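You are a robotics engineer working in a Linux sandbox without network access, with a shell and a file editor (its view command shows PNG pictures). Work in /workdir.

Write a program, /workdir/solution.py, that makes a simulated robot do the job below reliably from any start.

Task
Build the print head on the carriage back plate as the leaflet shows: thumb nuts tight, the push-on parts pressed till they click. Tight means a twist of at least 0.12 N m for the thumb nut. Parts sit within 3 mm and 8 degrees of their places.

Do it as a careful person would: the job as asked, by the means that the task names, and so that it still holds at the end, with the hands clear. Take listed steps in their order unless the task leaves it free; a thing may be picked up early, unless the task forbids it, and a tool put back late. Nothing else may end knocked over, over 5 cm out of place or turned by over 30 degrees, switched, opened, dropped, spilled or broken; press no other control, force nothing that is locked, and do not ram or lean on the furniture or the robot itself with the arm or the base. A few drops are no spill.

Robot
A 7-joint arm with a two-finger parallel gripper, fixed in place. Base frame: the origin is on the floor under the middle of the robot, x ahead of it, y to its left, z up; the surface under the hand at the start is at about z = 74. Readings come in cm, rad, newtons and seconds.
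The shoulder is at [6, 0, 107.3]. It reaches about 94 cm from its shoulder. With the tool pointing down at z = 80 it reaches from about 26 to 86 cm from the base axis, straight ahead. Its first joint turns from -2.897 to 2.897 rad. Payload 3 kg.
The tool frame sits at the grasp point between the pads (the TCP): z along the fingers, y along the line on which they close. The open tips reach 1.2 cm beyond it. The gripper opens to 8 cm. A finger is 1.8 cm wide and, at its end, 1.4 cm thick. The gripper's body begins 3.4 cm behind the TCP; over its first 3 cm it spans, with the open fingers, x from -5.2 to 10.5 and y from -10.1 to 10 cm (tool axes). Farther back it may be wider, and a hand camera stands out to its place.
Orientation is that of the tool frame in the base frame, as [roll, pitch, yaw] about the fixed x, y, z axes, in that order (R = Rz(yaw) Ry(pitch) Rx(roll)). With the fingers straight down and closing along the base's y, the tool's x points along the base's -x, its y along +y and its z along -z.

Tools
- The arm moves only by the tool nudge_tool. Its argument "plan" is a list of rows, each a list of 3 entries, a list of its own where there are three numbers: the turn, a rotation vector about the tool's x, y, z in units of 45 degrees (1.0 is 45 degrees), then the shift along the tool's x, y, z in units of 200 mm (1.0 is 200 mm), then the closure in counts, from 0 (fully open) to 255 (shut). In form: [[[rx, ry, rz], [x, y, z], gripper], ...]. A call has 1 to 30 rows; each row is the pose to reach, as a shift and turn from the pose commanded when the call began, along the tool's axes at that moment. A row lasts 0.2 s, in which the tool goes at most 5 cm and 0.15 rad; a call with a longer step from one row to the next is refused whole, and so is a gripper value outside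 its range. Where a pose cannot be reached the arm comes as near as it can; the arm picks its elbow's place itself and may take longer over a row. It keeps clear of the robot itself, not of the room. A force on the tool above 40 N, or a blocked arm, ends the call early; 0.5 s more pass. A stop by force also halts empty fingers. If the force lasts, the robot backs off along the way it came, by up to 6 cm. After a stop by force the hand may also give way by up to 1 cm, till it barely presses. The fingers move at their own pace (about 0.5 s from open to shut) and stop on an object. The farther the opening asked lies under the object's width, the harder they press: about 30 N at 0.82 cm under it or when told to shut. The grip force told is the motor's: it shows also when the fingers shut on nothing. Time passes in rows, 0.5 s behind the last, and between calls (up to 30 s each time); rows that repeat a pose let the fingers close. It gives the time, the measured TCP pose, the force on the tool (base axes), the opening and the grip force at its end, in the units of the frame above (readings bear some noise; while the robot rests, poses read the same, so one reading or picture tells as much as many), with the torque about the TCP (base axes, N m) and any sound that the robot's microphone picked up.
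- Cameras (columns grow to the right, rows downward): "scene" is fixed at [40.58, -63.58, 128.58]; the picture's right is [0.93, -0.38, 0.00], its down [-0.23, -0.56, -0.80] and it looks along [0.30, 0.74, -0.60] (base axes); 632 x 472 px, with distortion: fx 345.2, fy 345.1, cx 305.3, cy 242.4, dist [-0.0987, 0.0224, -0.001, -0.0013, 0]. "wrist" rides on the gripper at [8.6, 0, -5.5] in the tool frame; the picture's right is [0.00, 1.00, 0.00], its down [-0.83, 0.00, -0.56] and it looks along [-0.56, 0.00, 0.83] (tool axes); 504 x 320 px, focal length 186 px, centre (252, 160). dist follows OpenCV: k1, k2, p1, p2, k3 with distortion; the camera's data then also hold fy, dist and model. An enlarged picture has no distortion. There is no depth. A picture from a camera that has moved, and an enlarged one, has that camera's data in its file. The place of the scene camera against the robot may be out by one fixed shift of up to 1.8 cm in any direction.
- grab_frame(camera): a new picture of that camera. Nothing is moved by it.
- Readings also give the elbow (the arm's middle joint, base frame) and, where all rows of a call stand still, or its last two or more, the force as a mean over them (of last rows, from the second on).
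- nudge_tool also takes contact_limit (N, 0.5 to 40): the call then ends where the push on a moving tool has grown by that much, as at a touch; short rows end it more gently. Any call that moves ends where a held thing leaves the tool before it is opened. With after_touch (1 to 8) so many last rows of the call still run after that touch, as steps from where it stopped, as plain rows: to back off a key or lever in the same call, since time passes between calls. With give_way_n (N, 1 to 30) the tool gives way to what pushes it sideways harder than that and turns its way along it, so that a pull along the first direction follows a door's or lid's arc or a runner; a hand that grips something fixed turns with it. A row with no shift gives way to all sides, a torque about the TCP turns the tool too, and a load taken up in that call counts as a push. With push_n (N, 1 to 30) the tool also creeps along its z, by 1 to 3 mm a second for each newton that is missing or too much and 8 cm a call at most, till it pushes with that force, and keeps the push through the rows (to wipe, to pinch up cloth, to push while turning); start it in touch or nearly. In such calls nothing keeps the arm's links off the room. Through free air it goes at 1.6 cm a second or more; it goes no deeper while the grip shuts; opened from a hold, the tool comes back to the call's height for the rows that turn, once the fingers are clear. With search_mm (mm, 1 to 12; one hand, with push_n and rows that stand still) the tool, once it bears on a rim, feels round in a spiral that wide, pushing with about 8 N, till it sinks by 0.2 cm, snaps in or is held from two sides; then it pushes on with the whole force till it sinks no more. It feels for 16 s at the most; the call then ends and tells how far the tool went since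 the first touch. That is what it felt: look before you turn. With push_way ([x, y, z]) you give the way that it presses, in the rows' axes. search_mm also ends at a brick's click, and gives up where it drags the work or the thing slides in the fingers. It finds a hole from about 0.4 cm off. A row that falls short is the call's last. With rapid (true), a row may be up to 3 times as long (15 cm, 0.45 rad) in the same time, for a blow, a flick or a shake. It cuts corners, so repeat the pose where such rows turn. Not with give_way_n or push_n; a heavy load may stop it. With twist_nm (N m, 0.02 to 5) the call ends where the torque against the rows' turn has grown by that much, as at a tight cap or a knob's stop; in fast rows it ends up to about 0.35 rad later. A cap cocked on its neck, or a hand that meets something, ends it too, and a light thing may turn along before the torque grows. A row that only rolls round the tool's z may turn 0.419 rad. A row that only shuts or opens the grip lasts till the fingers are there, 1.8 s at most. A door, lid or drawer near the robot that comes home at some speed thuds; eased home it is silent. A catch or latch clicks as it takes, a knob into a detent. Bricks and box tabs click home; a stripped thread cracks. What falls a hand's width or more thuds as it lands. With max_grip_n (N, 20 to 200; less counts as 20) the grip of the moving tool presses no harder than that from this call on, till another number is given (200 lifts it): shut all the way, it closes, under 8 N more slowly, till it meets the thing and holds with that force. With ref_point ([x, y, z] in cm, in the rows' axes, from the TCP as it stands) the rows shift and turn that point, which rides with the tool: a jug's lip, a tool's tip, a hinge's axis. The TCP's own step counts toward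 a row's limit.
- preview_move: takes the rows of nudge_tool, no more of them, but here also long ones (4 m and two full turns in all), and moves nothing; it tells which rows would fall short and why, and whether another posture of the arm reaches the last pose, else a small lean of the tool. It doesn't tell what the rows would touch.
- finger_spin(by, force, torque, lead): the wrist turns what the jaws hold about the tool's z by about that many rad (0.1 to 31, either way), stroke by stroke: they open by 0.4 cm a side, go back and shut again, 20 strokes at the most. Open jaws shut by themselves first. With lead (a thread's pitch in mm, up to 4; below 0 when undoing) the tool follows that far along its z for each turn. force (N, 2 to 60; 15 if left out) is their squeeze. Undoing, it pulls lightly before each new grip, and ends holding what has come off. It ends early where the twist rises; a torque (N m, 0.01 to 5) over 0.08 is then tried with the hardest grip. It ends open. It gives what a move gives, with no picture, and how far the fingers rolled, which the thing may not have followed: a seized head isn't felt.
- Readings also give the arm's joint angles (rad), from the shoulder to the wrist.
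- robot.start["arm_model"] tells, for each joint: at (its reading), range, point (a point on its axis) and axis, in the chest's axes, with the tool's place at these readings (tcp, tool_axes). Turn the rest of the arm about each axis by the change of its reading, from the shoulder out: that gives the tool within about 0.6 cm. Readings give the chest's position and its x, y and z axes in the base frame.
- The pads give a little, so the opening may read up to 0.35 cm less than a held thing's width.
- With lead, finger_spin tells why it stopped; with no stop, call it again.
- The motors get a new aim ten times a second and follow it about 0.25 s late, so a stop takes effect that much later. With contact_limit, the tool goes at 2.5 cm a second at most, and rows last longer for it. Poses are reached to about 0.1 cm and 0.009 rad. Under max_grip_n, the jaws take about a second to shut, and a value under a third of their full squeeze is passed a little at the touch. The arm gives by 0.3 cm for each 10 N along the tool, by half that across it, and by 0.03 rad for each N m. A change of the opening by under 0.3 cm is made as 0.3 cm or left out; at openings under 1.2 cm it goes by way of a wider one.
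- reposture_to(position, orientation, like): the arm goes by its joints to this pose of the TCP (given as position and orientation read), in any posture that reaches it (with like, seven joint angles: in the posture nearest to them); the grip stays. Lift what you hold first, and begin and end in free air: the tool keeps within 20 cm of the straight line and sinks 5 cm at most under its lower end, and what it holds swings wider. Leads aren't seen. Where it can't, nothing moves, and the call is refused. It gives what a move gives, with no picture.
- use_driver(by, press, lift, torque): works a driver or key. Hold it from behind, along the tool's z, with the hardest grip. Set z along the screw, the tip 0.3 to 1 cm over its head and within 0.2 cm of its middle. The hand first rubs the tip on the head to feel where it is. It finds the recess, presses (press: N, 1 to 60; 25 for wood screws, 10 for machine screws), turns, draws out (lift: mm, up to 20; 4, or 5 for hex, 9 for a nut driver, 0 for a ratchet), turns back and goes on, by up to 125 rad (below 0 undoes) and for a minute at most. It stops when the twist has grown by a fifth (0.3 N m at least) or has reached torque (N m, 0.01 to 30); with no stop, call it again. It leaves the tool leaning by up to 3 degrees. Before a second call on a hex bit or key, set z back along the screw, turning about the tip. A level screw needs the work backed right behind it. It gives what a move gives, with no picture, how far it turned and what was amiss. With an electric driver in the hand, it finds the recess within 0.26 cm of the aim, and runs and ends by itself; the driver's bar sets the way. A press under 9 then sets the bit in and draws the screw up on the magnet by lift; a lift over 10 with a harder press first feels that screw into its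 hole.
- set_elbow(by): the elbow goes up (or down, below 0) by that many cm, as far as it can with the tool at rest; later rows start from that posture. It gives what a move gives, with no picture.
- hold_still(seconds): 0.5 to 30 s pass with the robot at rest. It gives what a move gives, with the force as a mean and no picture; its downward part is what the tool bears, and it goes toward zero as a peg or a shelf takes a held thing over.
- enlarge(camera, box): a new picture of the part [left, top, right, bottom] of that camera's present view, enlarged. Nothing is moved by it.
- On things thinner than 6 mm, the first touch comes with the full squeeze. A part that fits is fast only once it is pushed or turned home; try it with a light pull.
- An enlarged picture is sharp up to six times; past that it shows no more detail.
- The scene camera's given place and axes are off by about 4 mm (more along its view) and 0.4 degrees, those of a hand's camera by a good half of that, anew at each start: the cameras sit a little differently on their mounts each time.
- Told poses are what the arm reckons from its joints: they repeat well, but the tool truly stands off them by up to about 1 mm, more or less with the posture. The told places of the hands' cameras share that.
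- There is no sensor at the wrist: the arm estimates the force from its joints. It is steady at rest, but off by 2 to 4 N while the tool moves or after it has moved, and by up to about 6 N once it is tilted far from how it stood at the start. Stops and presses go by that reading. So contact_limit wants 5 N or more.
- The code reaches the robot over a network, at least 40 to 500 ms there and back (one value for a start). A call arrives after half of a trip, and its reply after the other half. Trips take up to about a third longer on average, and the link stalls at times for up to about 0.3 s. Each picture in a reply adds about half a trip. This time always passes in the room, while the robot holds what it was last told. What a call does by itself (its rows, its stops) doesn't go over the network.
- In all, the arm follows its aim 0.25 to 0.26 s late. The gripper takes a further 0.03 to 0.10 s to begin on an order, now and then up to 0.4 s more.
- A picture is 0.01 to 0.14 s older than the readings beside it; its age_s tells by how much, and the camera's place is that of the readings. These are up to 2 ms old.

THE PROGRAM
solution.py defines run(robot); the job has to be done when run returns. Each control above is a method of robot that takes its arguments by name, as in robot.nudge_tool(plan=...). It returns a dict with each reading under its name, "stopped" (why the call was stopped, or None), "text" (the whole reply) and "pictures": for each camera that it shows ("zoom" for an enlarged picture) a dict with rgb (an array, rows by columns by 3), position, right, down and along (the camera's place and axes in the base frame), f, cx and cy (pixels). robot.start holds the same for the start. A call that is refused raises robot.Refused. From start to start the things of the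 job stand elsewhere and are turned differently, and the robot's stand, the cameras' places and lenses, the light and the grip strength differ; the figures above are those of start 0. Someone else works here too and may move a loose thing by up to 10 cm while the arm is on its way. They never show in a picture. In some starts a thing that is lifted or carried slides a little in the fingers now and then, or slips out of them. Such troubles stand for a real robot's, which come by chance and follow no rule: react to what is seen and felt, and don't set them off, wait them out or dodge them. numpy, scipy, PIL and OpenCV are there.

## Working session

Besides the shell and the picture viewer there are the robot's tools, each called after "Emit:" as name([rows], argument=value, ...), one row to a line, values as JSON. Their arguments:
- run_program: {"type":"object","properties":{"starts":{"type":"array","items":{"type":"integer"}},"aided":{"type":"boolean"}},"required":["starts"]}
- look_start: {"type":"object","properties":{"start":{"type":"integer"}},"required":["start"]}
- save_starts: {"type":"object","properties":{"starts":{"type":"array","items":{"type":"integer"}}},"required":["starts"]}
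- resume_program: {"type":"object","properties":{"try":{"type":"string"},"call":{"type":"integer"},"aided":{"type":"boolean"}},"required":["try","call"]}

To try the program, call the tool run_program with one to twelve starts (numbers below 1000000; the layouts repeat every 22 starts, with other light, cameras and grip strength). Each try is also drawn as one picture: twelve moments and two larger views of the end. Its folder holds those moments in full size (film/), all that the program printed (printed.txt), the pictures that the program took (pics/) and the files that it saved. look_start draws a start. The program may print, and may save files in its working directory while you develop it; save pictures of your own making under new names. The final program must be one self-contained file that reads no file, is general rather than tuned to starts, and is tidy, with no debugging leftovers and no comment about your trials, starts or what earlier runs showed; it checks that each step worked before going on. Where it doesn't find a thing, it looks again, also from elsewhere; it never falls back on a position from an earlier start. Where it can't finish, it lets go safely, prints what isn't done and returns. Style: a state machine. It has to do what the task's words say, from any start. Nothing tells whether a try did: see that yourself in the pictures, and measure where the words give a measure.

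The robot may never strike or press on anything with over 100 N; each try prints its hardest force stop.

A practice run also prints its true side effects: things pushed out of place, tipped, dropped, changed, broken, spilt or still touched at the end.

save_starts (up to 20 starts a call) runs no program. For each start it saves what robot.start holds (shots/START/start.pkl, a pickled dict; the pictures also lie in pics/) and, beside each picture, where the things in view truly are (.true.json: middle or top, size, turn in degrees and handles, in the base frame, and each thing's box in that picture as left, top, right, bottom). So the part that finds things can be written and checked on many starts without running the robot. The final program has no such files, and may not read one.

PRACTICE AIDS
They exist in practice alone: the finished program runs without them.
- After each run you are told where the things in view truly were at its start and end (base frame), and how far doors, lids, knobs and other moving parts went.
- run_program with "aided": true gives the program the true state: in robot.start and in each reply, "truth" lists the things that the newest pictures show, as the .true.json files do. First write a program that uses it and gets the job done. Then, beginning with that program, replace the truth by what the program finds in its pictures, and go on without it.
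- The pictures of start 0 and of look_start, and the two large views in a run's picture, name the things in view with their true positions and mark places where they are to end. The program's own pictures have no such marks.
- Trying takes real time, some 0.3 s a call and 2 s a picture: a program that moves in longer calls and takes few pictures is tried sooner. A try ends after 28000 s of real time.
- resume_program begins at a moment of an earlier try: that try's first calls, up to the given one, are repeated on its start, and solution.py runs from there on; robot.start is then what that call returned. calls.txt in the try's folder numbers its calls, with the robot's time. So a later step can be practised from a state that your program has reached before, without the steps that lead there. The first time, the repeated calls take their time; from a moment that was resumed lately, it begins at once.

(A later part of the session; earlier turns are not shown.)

```bash
cd /workdir && ls && ls runs/012_start0 | head -30 && cat runs/012_start0/log.txt | head -200
```

```text
dev
pics
runs
shots
solution.py
src
start0
calls.txt
film
film.png
log.txt
map.png
n000.jpg
n000.pkl
n001.jpg
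n001.pkl
n002.jpg
n002.pkl
n003.jpg
n003.pkl
n004.jpg
n004.pkl
n005.jpg
n005.pkl
n006.jpg
n006.pkl
n007.jpg
n007.pkl
n008.jpg
n008.pkl
n009.jpg
n009.pkl
n010.jpg
n010.pkl
n011.jpg
n011.pkl
n012.jpg
34 jig [60.60 16.45 73.92] [.60 .59 .76] #0 #1 #2
34 approach spacer [51.19 7.89 74.50] True False 1.05 0.00 1.40
37 close look 0.51 [-.01 -.14 .01 -.001 .001 .000] #3
41 gripped 1.05 30.30 [.02 .00 .02 -.004 .002 -.002]
44 held 1.00 [-.33 -.01 .11 -.000 .016 .000] [.07 .05 .01]
44 base 0.89 [128.00] [-.05 .03 .00 -.000 .000 .003] #4
45 over [-.04 .02 .01 .001 .001 .004]
47 insert True 4.03 of 4.07 [.10 .02 4.03 .001 .001 .004] [.00 -.40 1.60] {'stopped in row 10': "the force on the tool changed by as much as was asked; the commanded pose now lies on the row's line, as far along as the tool got"} stopped=stopped in row 10: the force on the tool changed by as much as was asked; the commanded pose now lies on the r
55 search -0.09 [.10 .23 -.09 .001 .001 .004] [.60 -.40 1.00] {'mean force': [-0.48, -0.33, 6.58], 'the tool went since the first touch': [0.05, 0.19, -4.1], 'stopped in row 5': 'it sank and bears again, or is held from two sides; the commanded pose is now the measured one'} stopped=stopped in row 5: it sank and bears again, or is held from two sides; the commanded pose is now the measured o
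57 check 0.78 [.07 -.04 -.01 .003 .000 -.000] #5
57 approach spacer [64.96 37.41 74.50] True False 1.05 0.00 1.40
60 close look 0.50 [.11 -.14 .00 -.000 .000 .000] #6
63 gripped 1.05 30.40 [.05 .03 .02 .002 .003 .002]
66 held 0.95 [-.20 -.01 .09 -.000 .029 .000] [.08 .05 .01]
66 base 0.65 [139.00] [.01 .05 .01 -.000 -.000 -.002] #7
67 over [.05 .07 .01 .002 .002 .005]
69 insert True 4.04 of 4.07 [.02 -.07 4.04 .002 .002 .005] [.90 -.70 2.30] {'stopped in row 8': "the force on the tool changed by as much as was asked; the commanded pose now lies on the row's line, as far along as the tool got"} stopped=stopped in row 8: the force on the tool changed by as much as was asked; the commanded pose now lies on the ro
76 search -0.02 [-.10 .30 -.02 -.007 -.001 .005] [.10 -2.10 1.90] {'mean force': [0.43, -1.49, 6.55], 'the tool went since the first touch': [-0.17, 0.36, -4.04], 'stopped in row 5': 'it sank and bears again, or is held from two sides; the commanded pose is now the measured one'} stopped=stopped in row 5: it sank and bears again, or is held from two sides; the commanded pose is now the measured o
78 check 0.71 [-.10 .06 -.01 -.002 -.005 -.000] #8
78 approach spacer [50.08 25.66 74.50] True False 2.09 0.00 1.00
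82 close look 0.46 [.17 -.18 -.01 -.000 .000 .000] #9
89 approach spacer [50.13 25.56 74.50] True False 2.09 0.00 1.00
92 close look 0.44 [.12 -.11 -.01 -.000 .001 .000] #10
99 approach spacer [50.13 25.57 74.50] True False 2.09 0.00 1.00
103 close look 0.46 [.12 -.10 -.01 .000 .000 .000] #11
110 approach spacer [50.12 25.58 74.50] True False 2.09 0.00 1.00
114 close look 0.48 [.15 -.08 -.01 .000 .001 .000] #12
121 approach spacer [50.12 25.57 74.50] True False 2.09 0.00 1.00
124 close look 0.51 [.12 -.09 -.01 -.000 .000 .000] #13
128 gripped 1.05 30.00 [.01 -.00 -.05 .001 .005 -.002]
131 held 0.84 [-.38 -.01 .07 -.000 .023 .000] [.07 .05 .01]
131 base 0.72 [156.00] [-.08 -.03 -.01 -.000 -.000 .000] #14
132 over [.03 -.04 .05 .002 -.006 .000]
134 insert True 4.05 of 4.07 [.01 -.06 4.05 -.000 -.005 -.001] [.50 .40 2.70] {'stopped in row 6': "the force on the tool changed by as much as was asked; the commanded pose now lies on the row's line, as far along as the tool got"} stopped=stopped in row 6: the force on the tool changed by as much as was asked; the commanded pose now lies on the ro
141 search 2.44 [-.08 -.48 2.44 .004 -.003 .000] [-.80 -.80 1.70] {'mean force': [-0.59, -1.0, 8.54], 'the tool went since the first touch': [-0.1, -0.44, -1.6], 'stopped in row 5': 'it sank and bears again, or is held from two sides; the commanded pose is now the measured one'} stopped=stopped in row 5: it sank and bears again, or is held from two sides; the commanded pose is now the measured o
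143 press -0.05 [.01 -.48 -.05 .000 .003 .000] [-10.80 -6.00 28.00] {'mean force': [-5.35, -3.95, 13.71]} stopped=None
146 check 0.12 [-.08 .02 .11 -.004 -.003 -.000] #15
146 approach spacer [72.02 11.00 74.50] True False 0.79 0.00 0.60
148 close look 0.50 [.01 -.07 .01 -.001 .000 -.000] #16
152 gripped 1.05 30.00 [.04 .01 -.02 -.003 .000 -.005]
155 held 1.00 [-.22 -.01 .12 .000 .018 -.000] [.06 .04 .01]
155 base 0.75 [226.00] [-.04 .07 .05 -.000 .000 -.001] #17
156 over [.05 -.04 .04 -.000 -.001 -.004]
158 insert True 4.02 of 4.07 [.02 .01 4.02 -.000 -.001 -.004] [-.80 -.60 2.00] {'stopped in row 8': "the force on the tool changed by as much as was asked; the commanded pose now lies on the row's line, as far along as the tool got"} stopped=stopped in row 8: the force on the tool changed by as much as was asked; the commanded pose now lies on the ro
165 search -0.05 [-.09 .23 -.05 -.002 .003 .003] [-.30 -.70 1.10] {'mean force': [-0.93, -0.86, 6.57], 'the tool went since the first touch': [-0.11, 0.22, -4.06], 'stopped in row 5': 'it sank and bears again, or is held from two sides; the commanded pose is now the measured one'} stopped=stopped in row 5: it sank and bears again, or is held from two sides; the commanded pose is now the measured o
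168 check 0.58 [-.06 .04 -.04 -.013 -.017 -.000] #18
168 approach wheel [70.77 36.29 74.50] True False 1.31 0.00 1.00
171 close look 0.93 [.05 -.19 -.03 -.002 .001 .000] #19
175 gripped 2.28 29.70 [.02 -.06 -.01 -.002 .002 .001]
177 held 0.97 [-.05 -.01 -.05 -.001 -.001 -.000] [.03 .02 .00]
177 base 0.90 [124.00] [-.01 .02 .00 -.000 .000 .003] #20
178 over [.05 .00 .00 .000 -.001 .006]
180 insert True 3.14 of 3.07 [.14 .01 3.14 .003 .001 .002] [-1.30 -1.80 1.80] {'stopped in row 8': "the force on the tool changed by as much as was asked; the commanded pose now lies on the row's line, as far along as the tool got"} stopped=stopped in row 8: the force on the tool changed by as much as was asked; the commanded pose now lies on the ro
192 search 0.07 [.02 .02 .07 .003 .006 -.000] [-2.00 -1.50 .40] {'mean force': [-1.72, -1.13, 6.82], 'the tool went since the first touch': [-0.18, 0.02, -3.07], 'stopped in row 5': 'it sank and bears again, or is held from two sides; the commanded pose is now the measured one'} stopped=stopped in row 5: it sank and bears again, or is held from two sides; the commanded pose is now the measured o
193 check 0.96 [.05 -.10 .06 .002 .003 -.000] #21
193 approach wheel [63.90 29.55 74.50] True False 0.52 0.00 0.60
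196 close look 0.93 [-.01 -.14 -.05 -.001 .003 .000] #22
200 gripped 2.28 30.10 [-.02 -.01 -.00 .000 .000 -.000]
202 held 0.99 [-.03 -.01 -.04 .000 -.001 -.000] [.03 .02 .00]
202 base 0.76 [110.00] [.00 -.03 -.00 -.000 .000 .006] #23
203 over [.08 .04 .11 -.001 .000 -.001]
206 insert True 3.16 of 3.07 [.07 .03 3.16 .000 .002 -.001] [-.90 -1.30 1.70] {'stopped in row 8': "the force on the tool changed by as much as was asked; the commanded pose now lies on the row's line, as far along as the tool got"} stopped=stopped in row 8: the force on the tool changed by as much as was asked; the commanded pose now lies on the ro
212 search 0.12 [-.23 .20 .12 .001 -.003 -.001] [.40 -.80 1.80] {'mean force': [-0.73, -1.28, 6.45], 'the tool went since the first touch': [-0.34, 0.17, -3.05], 'stopped in row 5': 'it sank and bears again, or is held from two sides; the commanded pose is now the measured one'} stopped=stopped in row 5: it sank and bears again, or is held from two sides; the commanded pose is now the measured o
214 check 0.20 [-.03 .00 .01 .002 -.001 -.000] #24
214 approach wheel [71.04 15.23 74.50] True False 0.00 0.00 0.60
217 close look 0.92 [-.02 .08 -.04 -.000 .002 .000] #25
221 gripped 2.28 29.80 [-.04 .04 -.05 .001 .000 .000]
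224 held 0.96 [.02 -.01 -.05 -.001 .001 .000] [.03 .02 .00]
224 base 0.54 [156.00] [-.04 -.02 -.00 -.000 -.000 -.000] #26
225 over [.01 -.00 -.01 -.000 -.001 .004]
228 insert True 3.16 of 3.07 [.04 .09 3.16 -.000 -.001 .004] [.40 -1.60 .70] {'stopped in row 8': "the force on the tool changed by as much as was asked; the commanded pose now lies on the row's line, as far along as the tool got"} stopped=stopped in row 8: the force on the tool changed by as much as was asked; the commanded pose now lies on the ro
234 search 0.09 [-.18 .24 .09 -.006 -.008 .004] [.20 -1.10 .90] {'mean force': [0.24, -1.13, 5.83], 'the tool went since the first touch': [-0.23, 0.15, -3.06], 'stopped in row 5': 'it sank and bears again, or is held from two sides; the commanded pose is now the measured one'} stopped=stopped in row 5: it sank and bears again, or is held from two sides; the commanded pose is now the measured o
236 check 0.89 [-.07 .03 .02 -.058 -.034 -.000] #27
236 approach wheel [68.49 19.91 74.50] True False 0.26 0.00 0.40
240 close look 0.93 [.13 -.04 -.04 -.001 .003 .000] #28
243 gripped 2.30 30.20 [.04 -.05 -.07 .005 -.002 .001]
247 held 0.93 [-.00 -.01 -.01 .000 .001 -.000] [.03 .02 .00]
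247 base 0.85 [206.00] [-.08 .10 -.00 -.000 -.000 -.004] #29
249 over [-.05 -.01 .04 .003 -.001 -.000]
253 insert True 0.14 of 3.07 [-.00 .06 .14 .003 -.001 -.000] [-.20 .80 2.70] {'stopped in row 19': "the force on the tool changed by as much as was asked; the commanded pose now lies on the row's line, as far along as the tool got"} stopped=stopped in row 19: the force on the tool changed by as much as was asked; the commanded pose now lies on the r
255 check 0.96 [.06 -.05 .10 -.000 .002 .000] #30
255 approach front plate [61.52 -7.78 75.37] True False -0.29 0.00 1.40
259 close look 0.88 [.01 .08 .02 .000 -.000 .001] #31
263 gripped 3.88 29.80 [.01 .03 -.02 .001 -.000 .000]
266 held 0.84 [.01 -.01 .01 .000 -.004 .001] [.01 .01 .00]
266 base 0.87 [203.00] [-.12 .09 .02 .000 .000 -.001] #32
267 over [.09 .01 -.04 -.001 .003 .002]
271 insert True 0.14 of 2.07 [.09 .03 .14 -.001 .003 .002] [-2.80 -1.80 -.20] {'stopped in row 18': "the force on the tool changed by as much as was asked; the commanded pose now lies on the row's line, as far along as the tool got"} stopped=stopped in row 18: the force on the tool changed by as much as was asked; the commanded pose now lies on the r
273 check 0.88 [.11 .02 .15 -.000 .001 .002] #33
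273 approach thumb nut [60.89 35.84 74.65] True False 1.31 0.00 1.40
277 close look 0.57 [.07 -.15 -.06 -.001 .001 .000] #34
280 gripped 1.89 29.50 [.01 .03 -.03 -.002 -.005 .003]
283 held 0.74 [-.19 -.00 -.05 .001 .000 -.000] [.13 .07 .01]
283 base 1.00 [32.00] [-.04 .09 .01 -.000 -.000 .001] #35
284 over [-.01 .01 -.04 .003 -.003 -.000]
287 insert True 0.65 of 1.04 [-.01 .04 .65 .003 -.003 -.000] [-.50 .30 3.00] {'stopped in row 12': "the force on the tool changed by as much as was asked; the commanded pose now lies on the row's line, as far along as the tool got"} stopped=stopped in row 12: the force on the tool changed by as much as was asked; the commanded pose now lies on the r
350 spin 1.48 [-.13 .20 1.48 .015 -.008 -2.96] 7.57 {'mean force': [0.33, -1.28, 1.04], 'fingers rolled': 8.221, 'strokes': 6} stopped=None
418 spin 1.26 [.04 .09 1.26 .001 -.002 -2.97] 2.98 {'mean force': [-0.38, -0.55, 0.7], 'fingers rolled': 18.85, 'strokes': 7} stopped=None
472 spin 1.09 [.04 .09 1.09 -.001 .002 -2.49] 3.04 {'mean force': [-0.02, -0.26, 1.54], 'fingers rolled': 11.99, 'strokes': 6} stopped=the twist at the wrist rose to the torque asked for
536 spin 1.13 [.02 .30 1.13 .007 .019 -3.01] 2.98 {'mean force': [-1.96, -0.38, 0.5], 'fingers rolled': 16.232, 'strokes': 6} stopped=None
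606 spin 0.98 [-.10 -.27 .98 .009 .019 -2.61] 3.06 {'mean force': [-1.61, -0.66, 0.7], 'fingers rolled': 9.372, 'strokes': 8} stopped=the twist at the wrist rose to the torque asked for
607 check 0.47 [.04 .02 .21 -.023 .010 .000] #36
607 approach thumb nut [46.04 27.14 74.65] True False 1.31 0.00 1.40
614 close look 0.51 [.11 -.12 -.07 -.002 .000 -.000] #37
618 gripped 1.90 29.90 [-.00 -.00 -.01 -.007 .000 .002]
621 held 0.73 [-.16 -.01 -.05 -.000 .004 -.000] [.13 .07 .01]
621 base 1.00 [32.00] [-.03 .01 .00 -.000 -.000 -.000] #38
622 over [-.02 -.05 -.02 -.003 -.002 .001]
624 insert True 0.68 of 1.04 [.01 .10 .68 -.003 -.002 .003] [-1.00 -.40 .90] {'stopped in row 9': "the force on the tool changed by as much as was asked; the commanded pose now lies on the row's line, as far along as the tool got"} stopped=stopped in row 9: the force on the tool changed by as much as was asked; the commanded pose now lies on the ro
688 spin 1.43 [-.07 .26 1.43 .012 .005 2.95] 5.07 {'mean force': [-0.72, -1.51, 0.71], 'fingers rolled': 11.694, 'strokes': 7} stopped=None
759 spin 1.15 [.00 .17 1.15 -.005 .026 -1.48] 3.04 {'mean force': [-0.65, -1.28, 0.55], 'fingers rolled': 14.765, 'strokes': 7} stopped=None
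815 spin 1.07 [.00 .18 1.07 -.006 .024 -1.30] 3.04 {'mean force': [-1.26, -0.53, 0.86], 'fingers rolled': 12.27, 'strokes': 7} stopped=the twist at the wrist rose to the torque asked for
843 spin 1.07 [.05 .21 1.07 -.007 .027 -1.47] 3.04 {'mean force': [-1.82, -1.1, 1.09], 'fingers rolled': 3.229, 'strokes': 4} stopped=the twist at the wrist rose to the torque asked for
883 spin 1.01 [.03 .16 1.01 -.003 .029 -1.54] 3.06 {'mean force': [0.07, -0.84, 0.37], 'fingers rolled': 6.318, 'strokes': 5} stopped=the twist at the wrist rose to the torque asked for
884 check 0.49 [-.04 .04 .17 -.004 -.025 -.000] #39
884 approach thumb nut [74.12 42.39 74.65] False False 0.79 0.14 1.40
889 close look 0.63 [.08 .02 -.13 -.003 .002 .001] #40
892 gripped 1.90 29.90 [-.04 .04 .03 .003 .002 .003]
895 held 0.67 [-.09 -.01 -.06 -.000 .001 .000] [.11 .07 .01]
895 set down [54.48 34.57 75.70] #41
898 touched True 1.25 -0.14 [-.80 -.50 2.10]
900 approach thumb nut [54.47 34.69 74.65] True False 1.31 0.00 1.40
902 close look 0.59 [-.02 -.23 -.03 -.001 .001 .000] #42
906 gripped 1.89 30.40 [-.02 .03 -.01 .003 -.003 -.001]
908 held 0.72 [-.17 -.01 -.02 -.000 .010 -.000] [.13 .08 .01]
908 base 1.00 [32.00] [-.05 -.04 -.01 -.000 -.000 .001] #43
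909 over [.03 -.02 -.08 -.001 -.002 -.003]
911 insert True 1.11 of 1.04 [.03 -.01 1.11 -.003 -.001 -.003] [-1.00 -.50 1.50] {'stopped in row 7': "the force on the tool changed by as much as was asked; the commanded pose now lies on the row's line, as far along as the tool got"} stopped=stopped in row 7: the force on the tool changed by as much as was asked; the commanded pose now lies on the ro
932 spin 0.82 [-.02 -.02 .82 -.004 .005 -.002] 0.00 {'mean force': [-0.91, -0.2, 1.84], 'fingers rolled': 3.142, 'strokes': 2} stopped=the grip shut on nothing
934 spin 0.82 [-.02 -.02 .82 -.003 .007 -.002] 0.00 {'mean force': [-0.92, -0.13, 1.84], 'fingers rolled': 0.0, 'strokes': 0} stopped=the jaws are shut, and hold nothing
936 spin 0.82 [-.02 -.02 .82 -.004 .005 -.002] 0.00 {'mean force': [-0.95, -0.14, 1.81], 'fingers rolled': 0.0, 'strokes': 0} stopped=the jaws are shut, and hold nothing
938 spin 0.82 [-.02 -.02 .82 -.004 .005 -.002] 0.00 {'mean force': [-0.96, -0.13, 1.81], 'fingers rolled': 0.0, 'strokes': 0} stopped=the jaws are shut, and hold nothing
940 spin 0.82 [-.02 -.02 .82 -.004 .005 -.002] 0.00 {'mean force': [-0.96, -0.12, 1.82], 'fingers rolled': 0.0, 'strokes': 0} stopped=the jaws are shut, and hold nothing
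942 check 0.03 [-.02 .00 -.02 .000 -.003 .000] #44
```

```bash
cd /workdir && wc -l src/*.py dev/*.py && cat src/h_job.py
```

```text
    75 src/a_geom.py
   123 src/b_shape.py
   283 src/c_parts.py
   177 src/d_fit.py
   148 src/e_find.py
   166 src/f_arm.py
   260 src/g_plan.py
   296 src/h_job.py
    85 dev/base.py
     7 dev/build.py
    28 dev/m_collect.py
    43 dev/m_note.py
    16 dev/mont.py
    34 dev/t_cal.py
    20 dev/t_cal0.py
    11 dev/t_cal2.py
    28 dev/t_det.py
   139 dev/t_dims.py
    12 dev/t_fin.py
    35 dev/t_fin2.py
     9 dev/t_jig.py
    27 dev/t_leaf.py
    14 dev/t_map.py
    21 dev/t_ortho.py
    23 dev/tools.py
  2080 total


# ----------------------------------------------------------------------------------------------
# The job, as a state machine: each state is a method that returns the next state
# ----------------------------------------------------------------------------------------------

SURVEY_HEIGHT = 25.0
SURVEY_SPOTS = [(x, y) for row, y in enumerate((-20, -2, 16)) for x in (-23, 0, 23)[:: 1 - 2 * (row % 2)]]
LOOK_GAP = 2.3
MOUNTED = (0.08, 0.08, 0.03, 0.001, 0.001, 0.004)
HELD = (0.3, 0.04, 0.15, 0.005, 0.05, 0.01)


class Job:
    def __init__(self, robot):
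        self.robot = robot
        self.arm = Arm(robot)
        self.eye = Eye(robot, self.arm)
        self.steps = leaflet()
        self.bench = None
        self.step = None
        self.plan = None
        self.hold = None  # the pose of the held part in the tool's frame
        self.hints = []

    def run(self):
        state = self.find_jig
        while state is not None:
            state = state()

    # ---- helpers ----

    def travel(self, target, opening=None):
        """Rises, passes over everything and sinks to the target; tells whether it arrived."""
        arm = self.arm
        load = None if self.hold is None else apply(self.hold, self.plan.thing.kind.shape.points)
        height = Room(self.bench).travel_height(arm.aim, target, max(arm.opening, opening or 0), load)
        up, over = (shift(z=max(height - end[2, 3], 0)) @ end for end in (arm.aim, target))
        return (
            (up[2, 3] < arm.aim[2, 3] + 0.1 or arm.move(up))
            and arm.move(over, opening)
            and (over[2, 3] < target[2, 3] + 0.01 or arm.move(target))
        )

    def block(self, picture, thing):
        """Tells the picture what may hide the thing in it."""
        back = inverse(picture.camera)
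        near = [other for other in self.bench.things if norm(other.middle - thing.middle) < other.kind.radius + thing.kind.radius + 4]
        picture.blockers = [(other.kind.shape, back @ other.frame) for other in near if other is not thing]
        picture.blockers.append((finger_shape(self.arm.opening), back @ picture.tool))
        if self.hold is not None and thing is not self.plan.thing:
            picture.blockers.append((self.plan.thing.kind.shape, back @ picture.tool @ self.hold))

    def picture_of(self, thing, margin, also=np.zeros((0, 3))):
        picture = self.eye.on(np.vstack([thing.corners, also]), margin)
        self.block(picture, thing)
        return picture

    def view(self, spot, heading=None):
        """Goes to where the camera looks down on the spot, and takes a picture."""
        room = Room(self.bench)
        azimuth = polar(spot)[1]
        for lean in np.radians((0, 7, 14, 21, 28)):
            for way in (azimuth,) if heading is None else (heading, azimuth):
                tool = tool_pose((0, 0, 0), way, lean)
                ahead = SURVEY_HEIGHT * math.tan(0.27 + lean) * np.array([math.cos(way), math.sin(way), 0])
                tool[:3, 3] = spot - ahead + Z * SURVEY_HEIGHT - (tool @ self.eye.mount)[:3, 3]
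                if in_reach(tool) and room.for_hand(tool, FULL_OPENING) > 1 and self.travel(tool, FULL_OPENING):
                    return self.eye.enlarged((252, 88), 1.8)
        return None

    def scan(self, spot, heading=None, kinds=KINDS, any_way=False):
        """Looks at the bench round the spot and brings the list of loose parts up to date."""
        picture = self.view(spot, heading)
        if picture is None:
            return
        for thing in list(self.bench.loose):
            if picture.inside(picture.project(thing.corners), 4).all():
                self.block(picture, thing)
                fit = fit_pose([picture], thing.kind.shape, thing.frame, LYING, (4, 3, 2, 2))
                if fit.share < 0.45 and fit.counts[0] > 30:
                    self.bench.loose.remove(thing)
        picture.blockers = []
        found, hints = detect(picture, self.bench.things, kinds, any_way)
        self.bench.loose += found
        self.hints += hints
        self.bench.record(picture)
        return picture

    def base_of(self, step):
        return next(thing for thing in self.bench.mounted if thing.kind is step.base)

    def seat_of(self, step):
        return self.base_of(step).frame @ shift(*step.seat)

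    # ---- states ----

    def find_jig(self):
        """Calibrates the camera, and looks for the back plate from where the hand is and then all round."""
        arm, eye = self.arm, self.eye
        arm.grip(FULL_OPENING)
        calibrated = eye.calibrate()
        start = polar(arm.tool[:3, 3])[1]
        azimuths = sorted(np.arange(-1.8, 2.5, 0.6), key=lambda azimuth: abs(azimuth - start - 0.1))
        for azimuth in (None, *azimuths):
            if azimuth is not None:
                arm.move(tool_pose(from_polar(48, azimuth, TABLE + 26), azimuth))
                calibrated = calibrated or eye.calibrate()
            for guess in jig_guesses(eye.wide()) if calibrated else ():
                picture = eye.on(apply(guess, JIG.shape.corners), 2)
                frames = [guess @ turn(Z, half + angle) @ shift(y=-0.5) for half in (0, math.pi) for angle in (-0.05, 0, 0.05)]
                fit = max((search(picture, JIG.shape, frames[first : first + 3], 1.5, 0.25, JIG_SPREADS) for first in (0, 3)), key=lambda fit: fit.share)
                if fit.share > 0.7:
                    self.bench = Bench(Thing(JIG, fit.frame))
                    return self.survey
        return self.give_up("the back plate was not found")

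    def survey(self):
        jig = self.bench.jig
        for spot in SURVEY_SPOTS:
            self.scan(apply(jig.frame, (*spot, 0)), yaw_of(jig.frame) + math.pi / 2)
        return self.measure_jig

    def measure_jig(self):
        """Finds the studs exactly, from close by and from three sides."""
        jig = self.bench.jig
        pictures = []
        for angle in (-1.3, 0.2, 1.7):
            if self.travel(tool_pose(jig.frame[:3, 3] + Z * 11, polar(jig.middle)[1] + angle)):
                pictures.append(self.eye.on(jig.corners, 0.2))
        fit = fit_pose(pictures, JIG.shape, jig.frame, JIG_SPREADS)
        jig.frame = fit.frame
        note("jig", fit.frame[:3, 3], fit.shares, pictures=[(p, [jig]) for p in pictures])
        return self.choose if fit.share > 0.6 else self.find_jig

    def choose(self):
        """Picks the next step of the leaflet, a part for it and the way to take that part."""
        self.step = next((step for step in self.steps if step.thing is None), None)
        if self.step is None:
            return self.finish
        seat = self.seat_of(self.step)
        things = [thing for thing in self.bench.loose if thing.kind is self.step.kind]
        if not things:
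            return self.give_up("no part")
        rooms = [Room(self.bench, thing) for thing in things]
        plans = [useful_plan(thing, seat, room) for thing, room in zip(things, rooms)]
        if not any(plans):
            plans = [shifting_plan(thing, room) for thing, room in zip(things, rooms)]
        if not any(plans):
            return self.give_up("no grasp")
        self.plan = max(filter(None, plans), key=lambda plan: plan.grasp.merit + plan.to_seat)
        return self.approach

    def approach(self):
        """Hovers over the part and finds it exactly."""
        plan, thing = self.plan, self.plan.thing
        note("approach", thing.kind.name, thing.middle, plan.to_seat, plan.turn_up, plan.grasp.heading, plan.grasp.lean, plan.grasp.room)
        if not self.travel(shift(z=HOVER) @ plan.grasp.tool, plan.grasp.opening):
            return self.give_up("blocked")
        picture = self.picture_of(thing, 0.8)
        frames = [nudged(thing.frame, np.array([0, 0, 0, 0, 0, angle])) for angle in ((0, -0.08, 0.08) if thing.kind.period else (0,))]
        fit = search(picture, thing.kind.shape, frames, 0.8, 0.08, (0.5, 0.5, 0.06, 0.005, 0.005, 0.2))
        note("close look", fit.share, twist_between(thing.frame, fit.frame), pictures=[(picture, [Thing(thing.kind, fit.frame)])])
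        if fit.share < 0.5:
            self.bench.loose.remove(thing)
            for spot in (0, 0), (10, 0), (-10, 0):
                self.scan(thing.middle * (1, 1, 0) + Z * TABLE + (*spot, 0))
            return self.choose
        turned = twist_between(thing.frame, fit.frame)[5]
        thing.frame = fit.frame
        plan.grasp = grasp_of(thing, plan.grasp.grip, plan.grasp.heading + turned, plan.grasp.lean)
        return self.take

    def take(self):
        arm, plan = self.arm, self.plan
        arm.move(shift(z=HOVER - 1) @ plan.grasp.tool)
        if arm.descend(np.linspace(0, HOVER - 1, 7)[1:], 12):
            return self.give_up("touch on the way down")
        arm.grip(0)
        note("gripped", arm.opening, arm.reply["grasp_force"], twist_between(plan.grasp.tool, arm.tool))
        if abs(arm.opening - plan.grasp.grip.width + 0.12) > 0.35:
            return self.give_up("missed")
        self.hold = inverse(arm.tool) @ plan.thing.frame
        self.hold[1, 3] = plan.hold[1, 3]
        self.bench.loose.remove(plan.thing)
        return self.carry if plan.to_seat else self.set_down

    def look_at_held(self, points=np.zeros((0, 3))):
        """Finds how the part sits in the fingers; gives the picture, which also shows the points."""
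        kind = self.plan.thing.kind
        self.plan.thing.frame = self.arm.tool @ self.hold
        picture = self.picture_of(self.plan.thing, 0.4, points)
        back = inverse(self.eye.mount)
        offsets = lattice(0.06, (0.6, 0, 0.6))
        scores = picture.match(kind.shape, back @ self.hold, offsets @ back[:3, :3].T, 0.05)
        start = (*offsets[scores.argmax()], 0, 0, 0)
        fit = fit_edges([(picture, kind.shape)], lambda state: [back @ nudged(self.hold, state)], HELD, start, (8, 6, 4, 3, 2, 2))
        note("held", fit.share, fit.state, fit.spread[[0, 2, 4]])
        self.hold = nudged(self.hold, fit.state)
        return picture

    def set_down(self):
        arm, plan = self.arm, self.plan
        tool = setting_down(plan, self.hold, self.seat_of(self.step), self.bench)
        if tool is None or not self.travel(shift(z=1.2) @ tool):
            return self.give_up("no place")
        picture = self.look_at_held()
        note("set down", tool[:3, 3], pictures=[(picture, [Thing(plan.thing.kind, picture.tool @ self.hold)])])
        gap = apply(arm.aim @ self.hold, plan.thing.kind.shape.corners)[:, 2].min() - TABLE
        touched = arm.descend(np.linspace(0, gap + 0.15, 14)[1:], 6)
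        note("touched", touched, gap, arm.tool[2, 3] - tool[2, 3], arm.reply["ft_force"])
        arm.grip(plan.grasp.opening)
        plan.thing.frame = settled(plan.thing.kind, arm.tool @ self.hold)
        self.bench.loose.append(plan.thing)
        self.hold = None
        arm.move(shift(z=HOVER) @ arm.aim)
        return self.choose

    def seated_tool(self, height=0.0):
        return self.seat_of(self.step) @ turn(Z, self.angle) @ shift(z=height) @ inverse(self.hold)

    def carry(self):
        kind = self.step.kind
        _, self.angle = best_seating(kind, self.seat_of(self.step), self.hold, self.plan.grasp.grip.width, Room(self.bench))
        if not self.travel(self.seated_tool(self.step.entry + LOOK_GAP)):
            return self.give_up("blocked")
        return self.align

    def align(self):
        """Finds the held part and the pins in one picture, and brings the one just over the other."""
        step, base = self.step, self.base_of(self.step)
        pins = apply(base.frame, [(*pin, step.seat[2] + step.entry - depth) for pin in step.pins for depth in (0, 1)])
        picture = self.look_at_held(pins)
        self.block(picture, base)
        fit = fit_pose([picture], base.kind.shape, base.frame, MOUNTED, (8, 6, 4, 3, 2, 2))
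        note("base", fit.share, fit.counts, fit.state, pictures=[(picture, [Thing(step.kind, picture.tool @ self.hold), Thing(base.kind, fit.frame)])])
        self.goal = fit.frame @ shift(*step.seat) @ turn(Z, self.angle) @ inverse(self.hold)
        self.arm.move(shift(z=step.entry + 0.35) @ self.goal)
        note("over", twist_between(shift(z=step.entry + 0.35) @ self.goal, self.arm.tool))
        return self.insert

    def height_over_seat(self):
        return self.arm.tool[2, 3] - self.goal[2, 3]

    def insert(self):
        arm, step = self.arm, self.step
        whole = step.entry + 0.35
        drops = np.unique(np.concatenate([np.arange(0.1, min(0.9, whole), 0.1), np.arange(0.9, whole - 0.3, 0.35), np.arange(whole - 0.3, whole + 0.3, 0.1)]).round(2))
        touched = arm.descend(drops, 8)
        note("insert", touched, self.height_over_seat(), "of", step.entry, twist_between(self.goal, arm.tool), arm.reply["ft_force"], extra(arm.reply))
        if step.kind is NUT:
            return self.screw
        if self.height_over_seat() > step.entry - 0.3:
            arm.press(10, search_mm=3)
            note("search", self.height_over_seat(), twist_between(self.goal, arm.tool), arm.reply["ft_force"], extra(arm.reply))
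        if step.clicks or self.height_over_seat() > 0.15:
            arm.press(28, 8)
            note("press", self.height_over_seat(), twist_between(self.goal, arm.tool), arm.reply["ft_force"], extra(arm.reply))
        return self.release

    def screw(self):
        arm = self.arm
        for _ in range(5):
            arm.spin(by=25, force=15, torque=0.2, lead=0.8)
            note("spin", self.height_over_seat(), twist_between(self.goal, arm.tool), arm.opening, extra(arm.reply))
            if "twist" in arm.reply["text"] and "tight" in arm.reply["text"]:
                break
        return self.release

    def release(self):
        arm, step = self.arm, self.step
        arm.grip(self.plan.grasp.grip.width + 0.5)
        frame = self.goal @ self.hold
        self.hold = None
        arm.move(shift(z=step.entry + 2.5) @ arm.aim)
        picture = self.picture_of(Thing(step.kind, frame), 0.8)
        fit = fit_pose([picture], step.kind.shape, frame, (0.05, 0.05, 0.3, 0.02, 0.02, 0.02), (12, 8, 6, 4, 3, 2, 2))
        note("check", fit.share, fit.state, pictures=[(picture, [Thing(step.kind, fit.frame)])])
        step.thing = Thing(step.kind, fit.frame if step.kind in (PLATE, SHROUD) else frame)
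        self.bench.mounted.append(step.thing)
        return self.choose

    def give_up(self, reason):
        print("gave up:", reason, extra(self.arm.reply))
        return None

    def finish(self):
        self.arm.move(shift(z=10) @ self.arm.aim)
        return None


JIG_SPREADS = (1, 1, 0.3, 0.002, 0.002, 0.2)


def run(robot):
    Job(robot).run()
```

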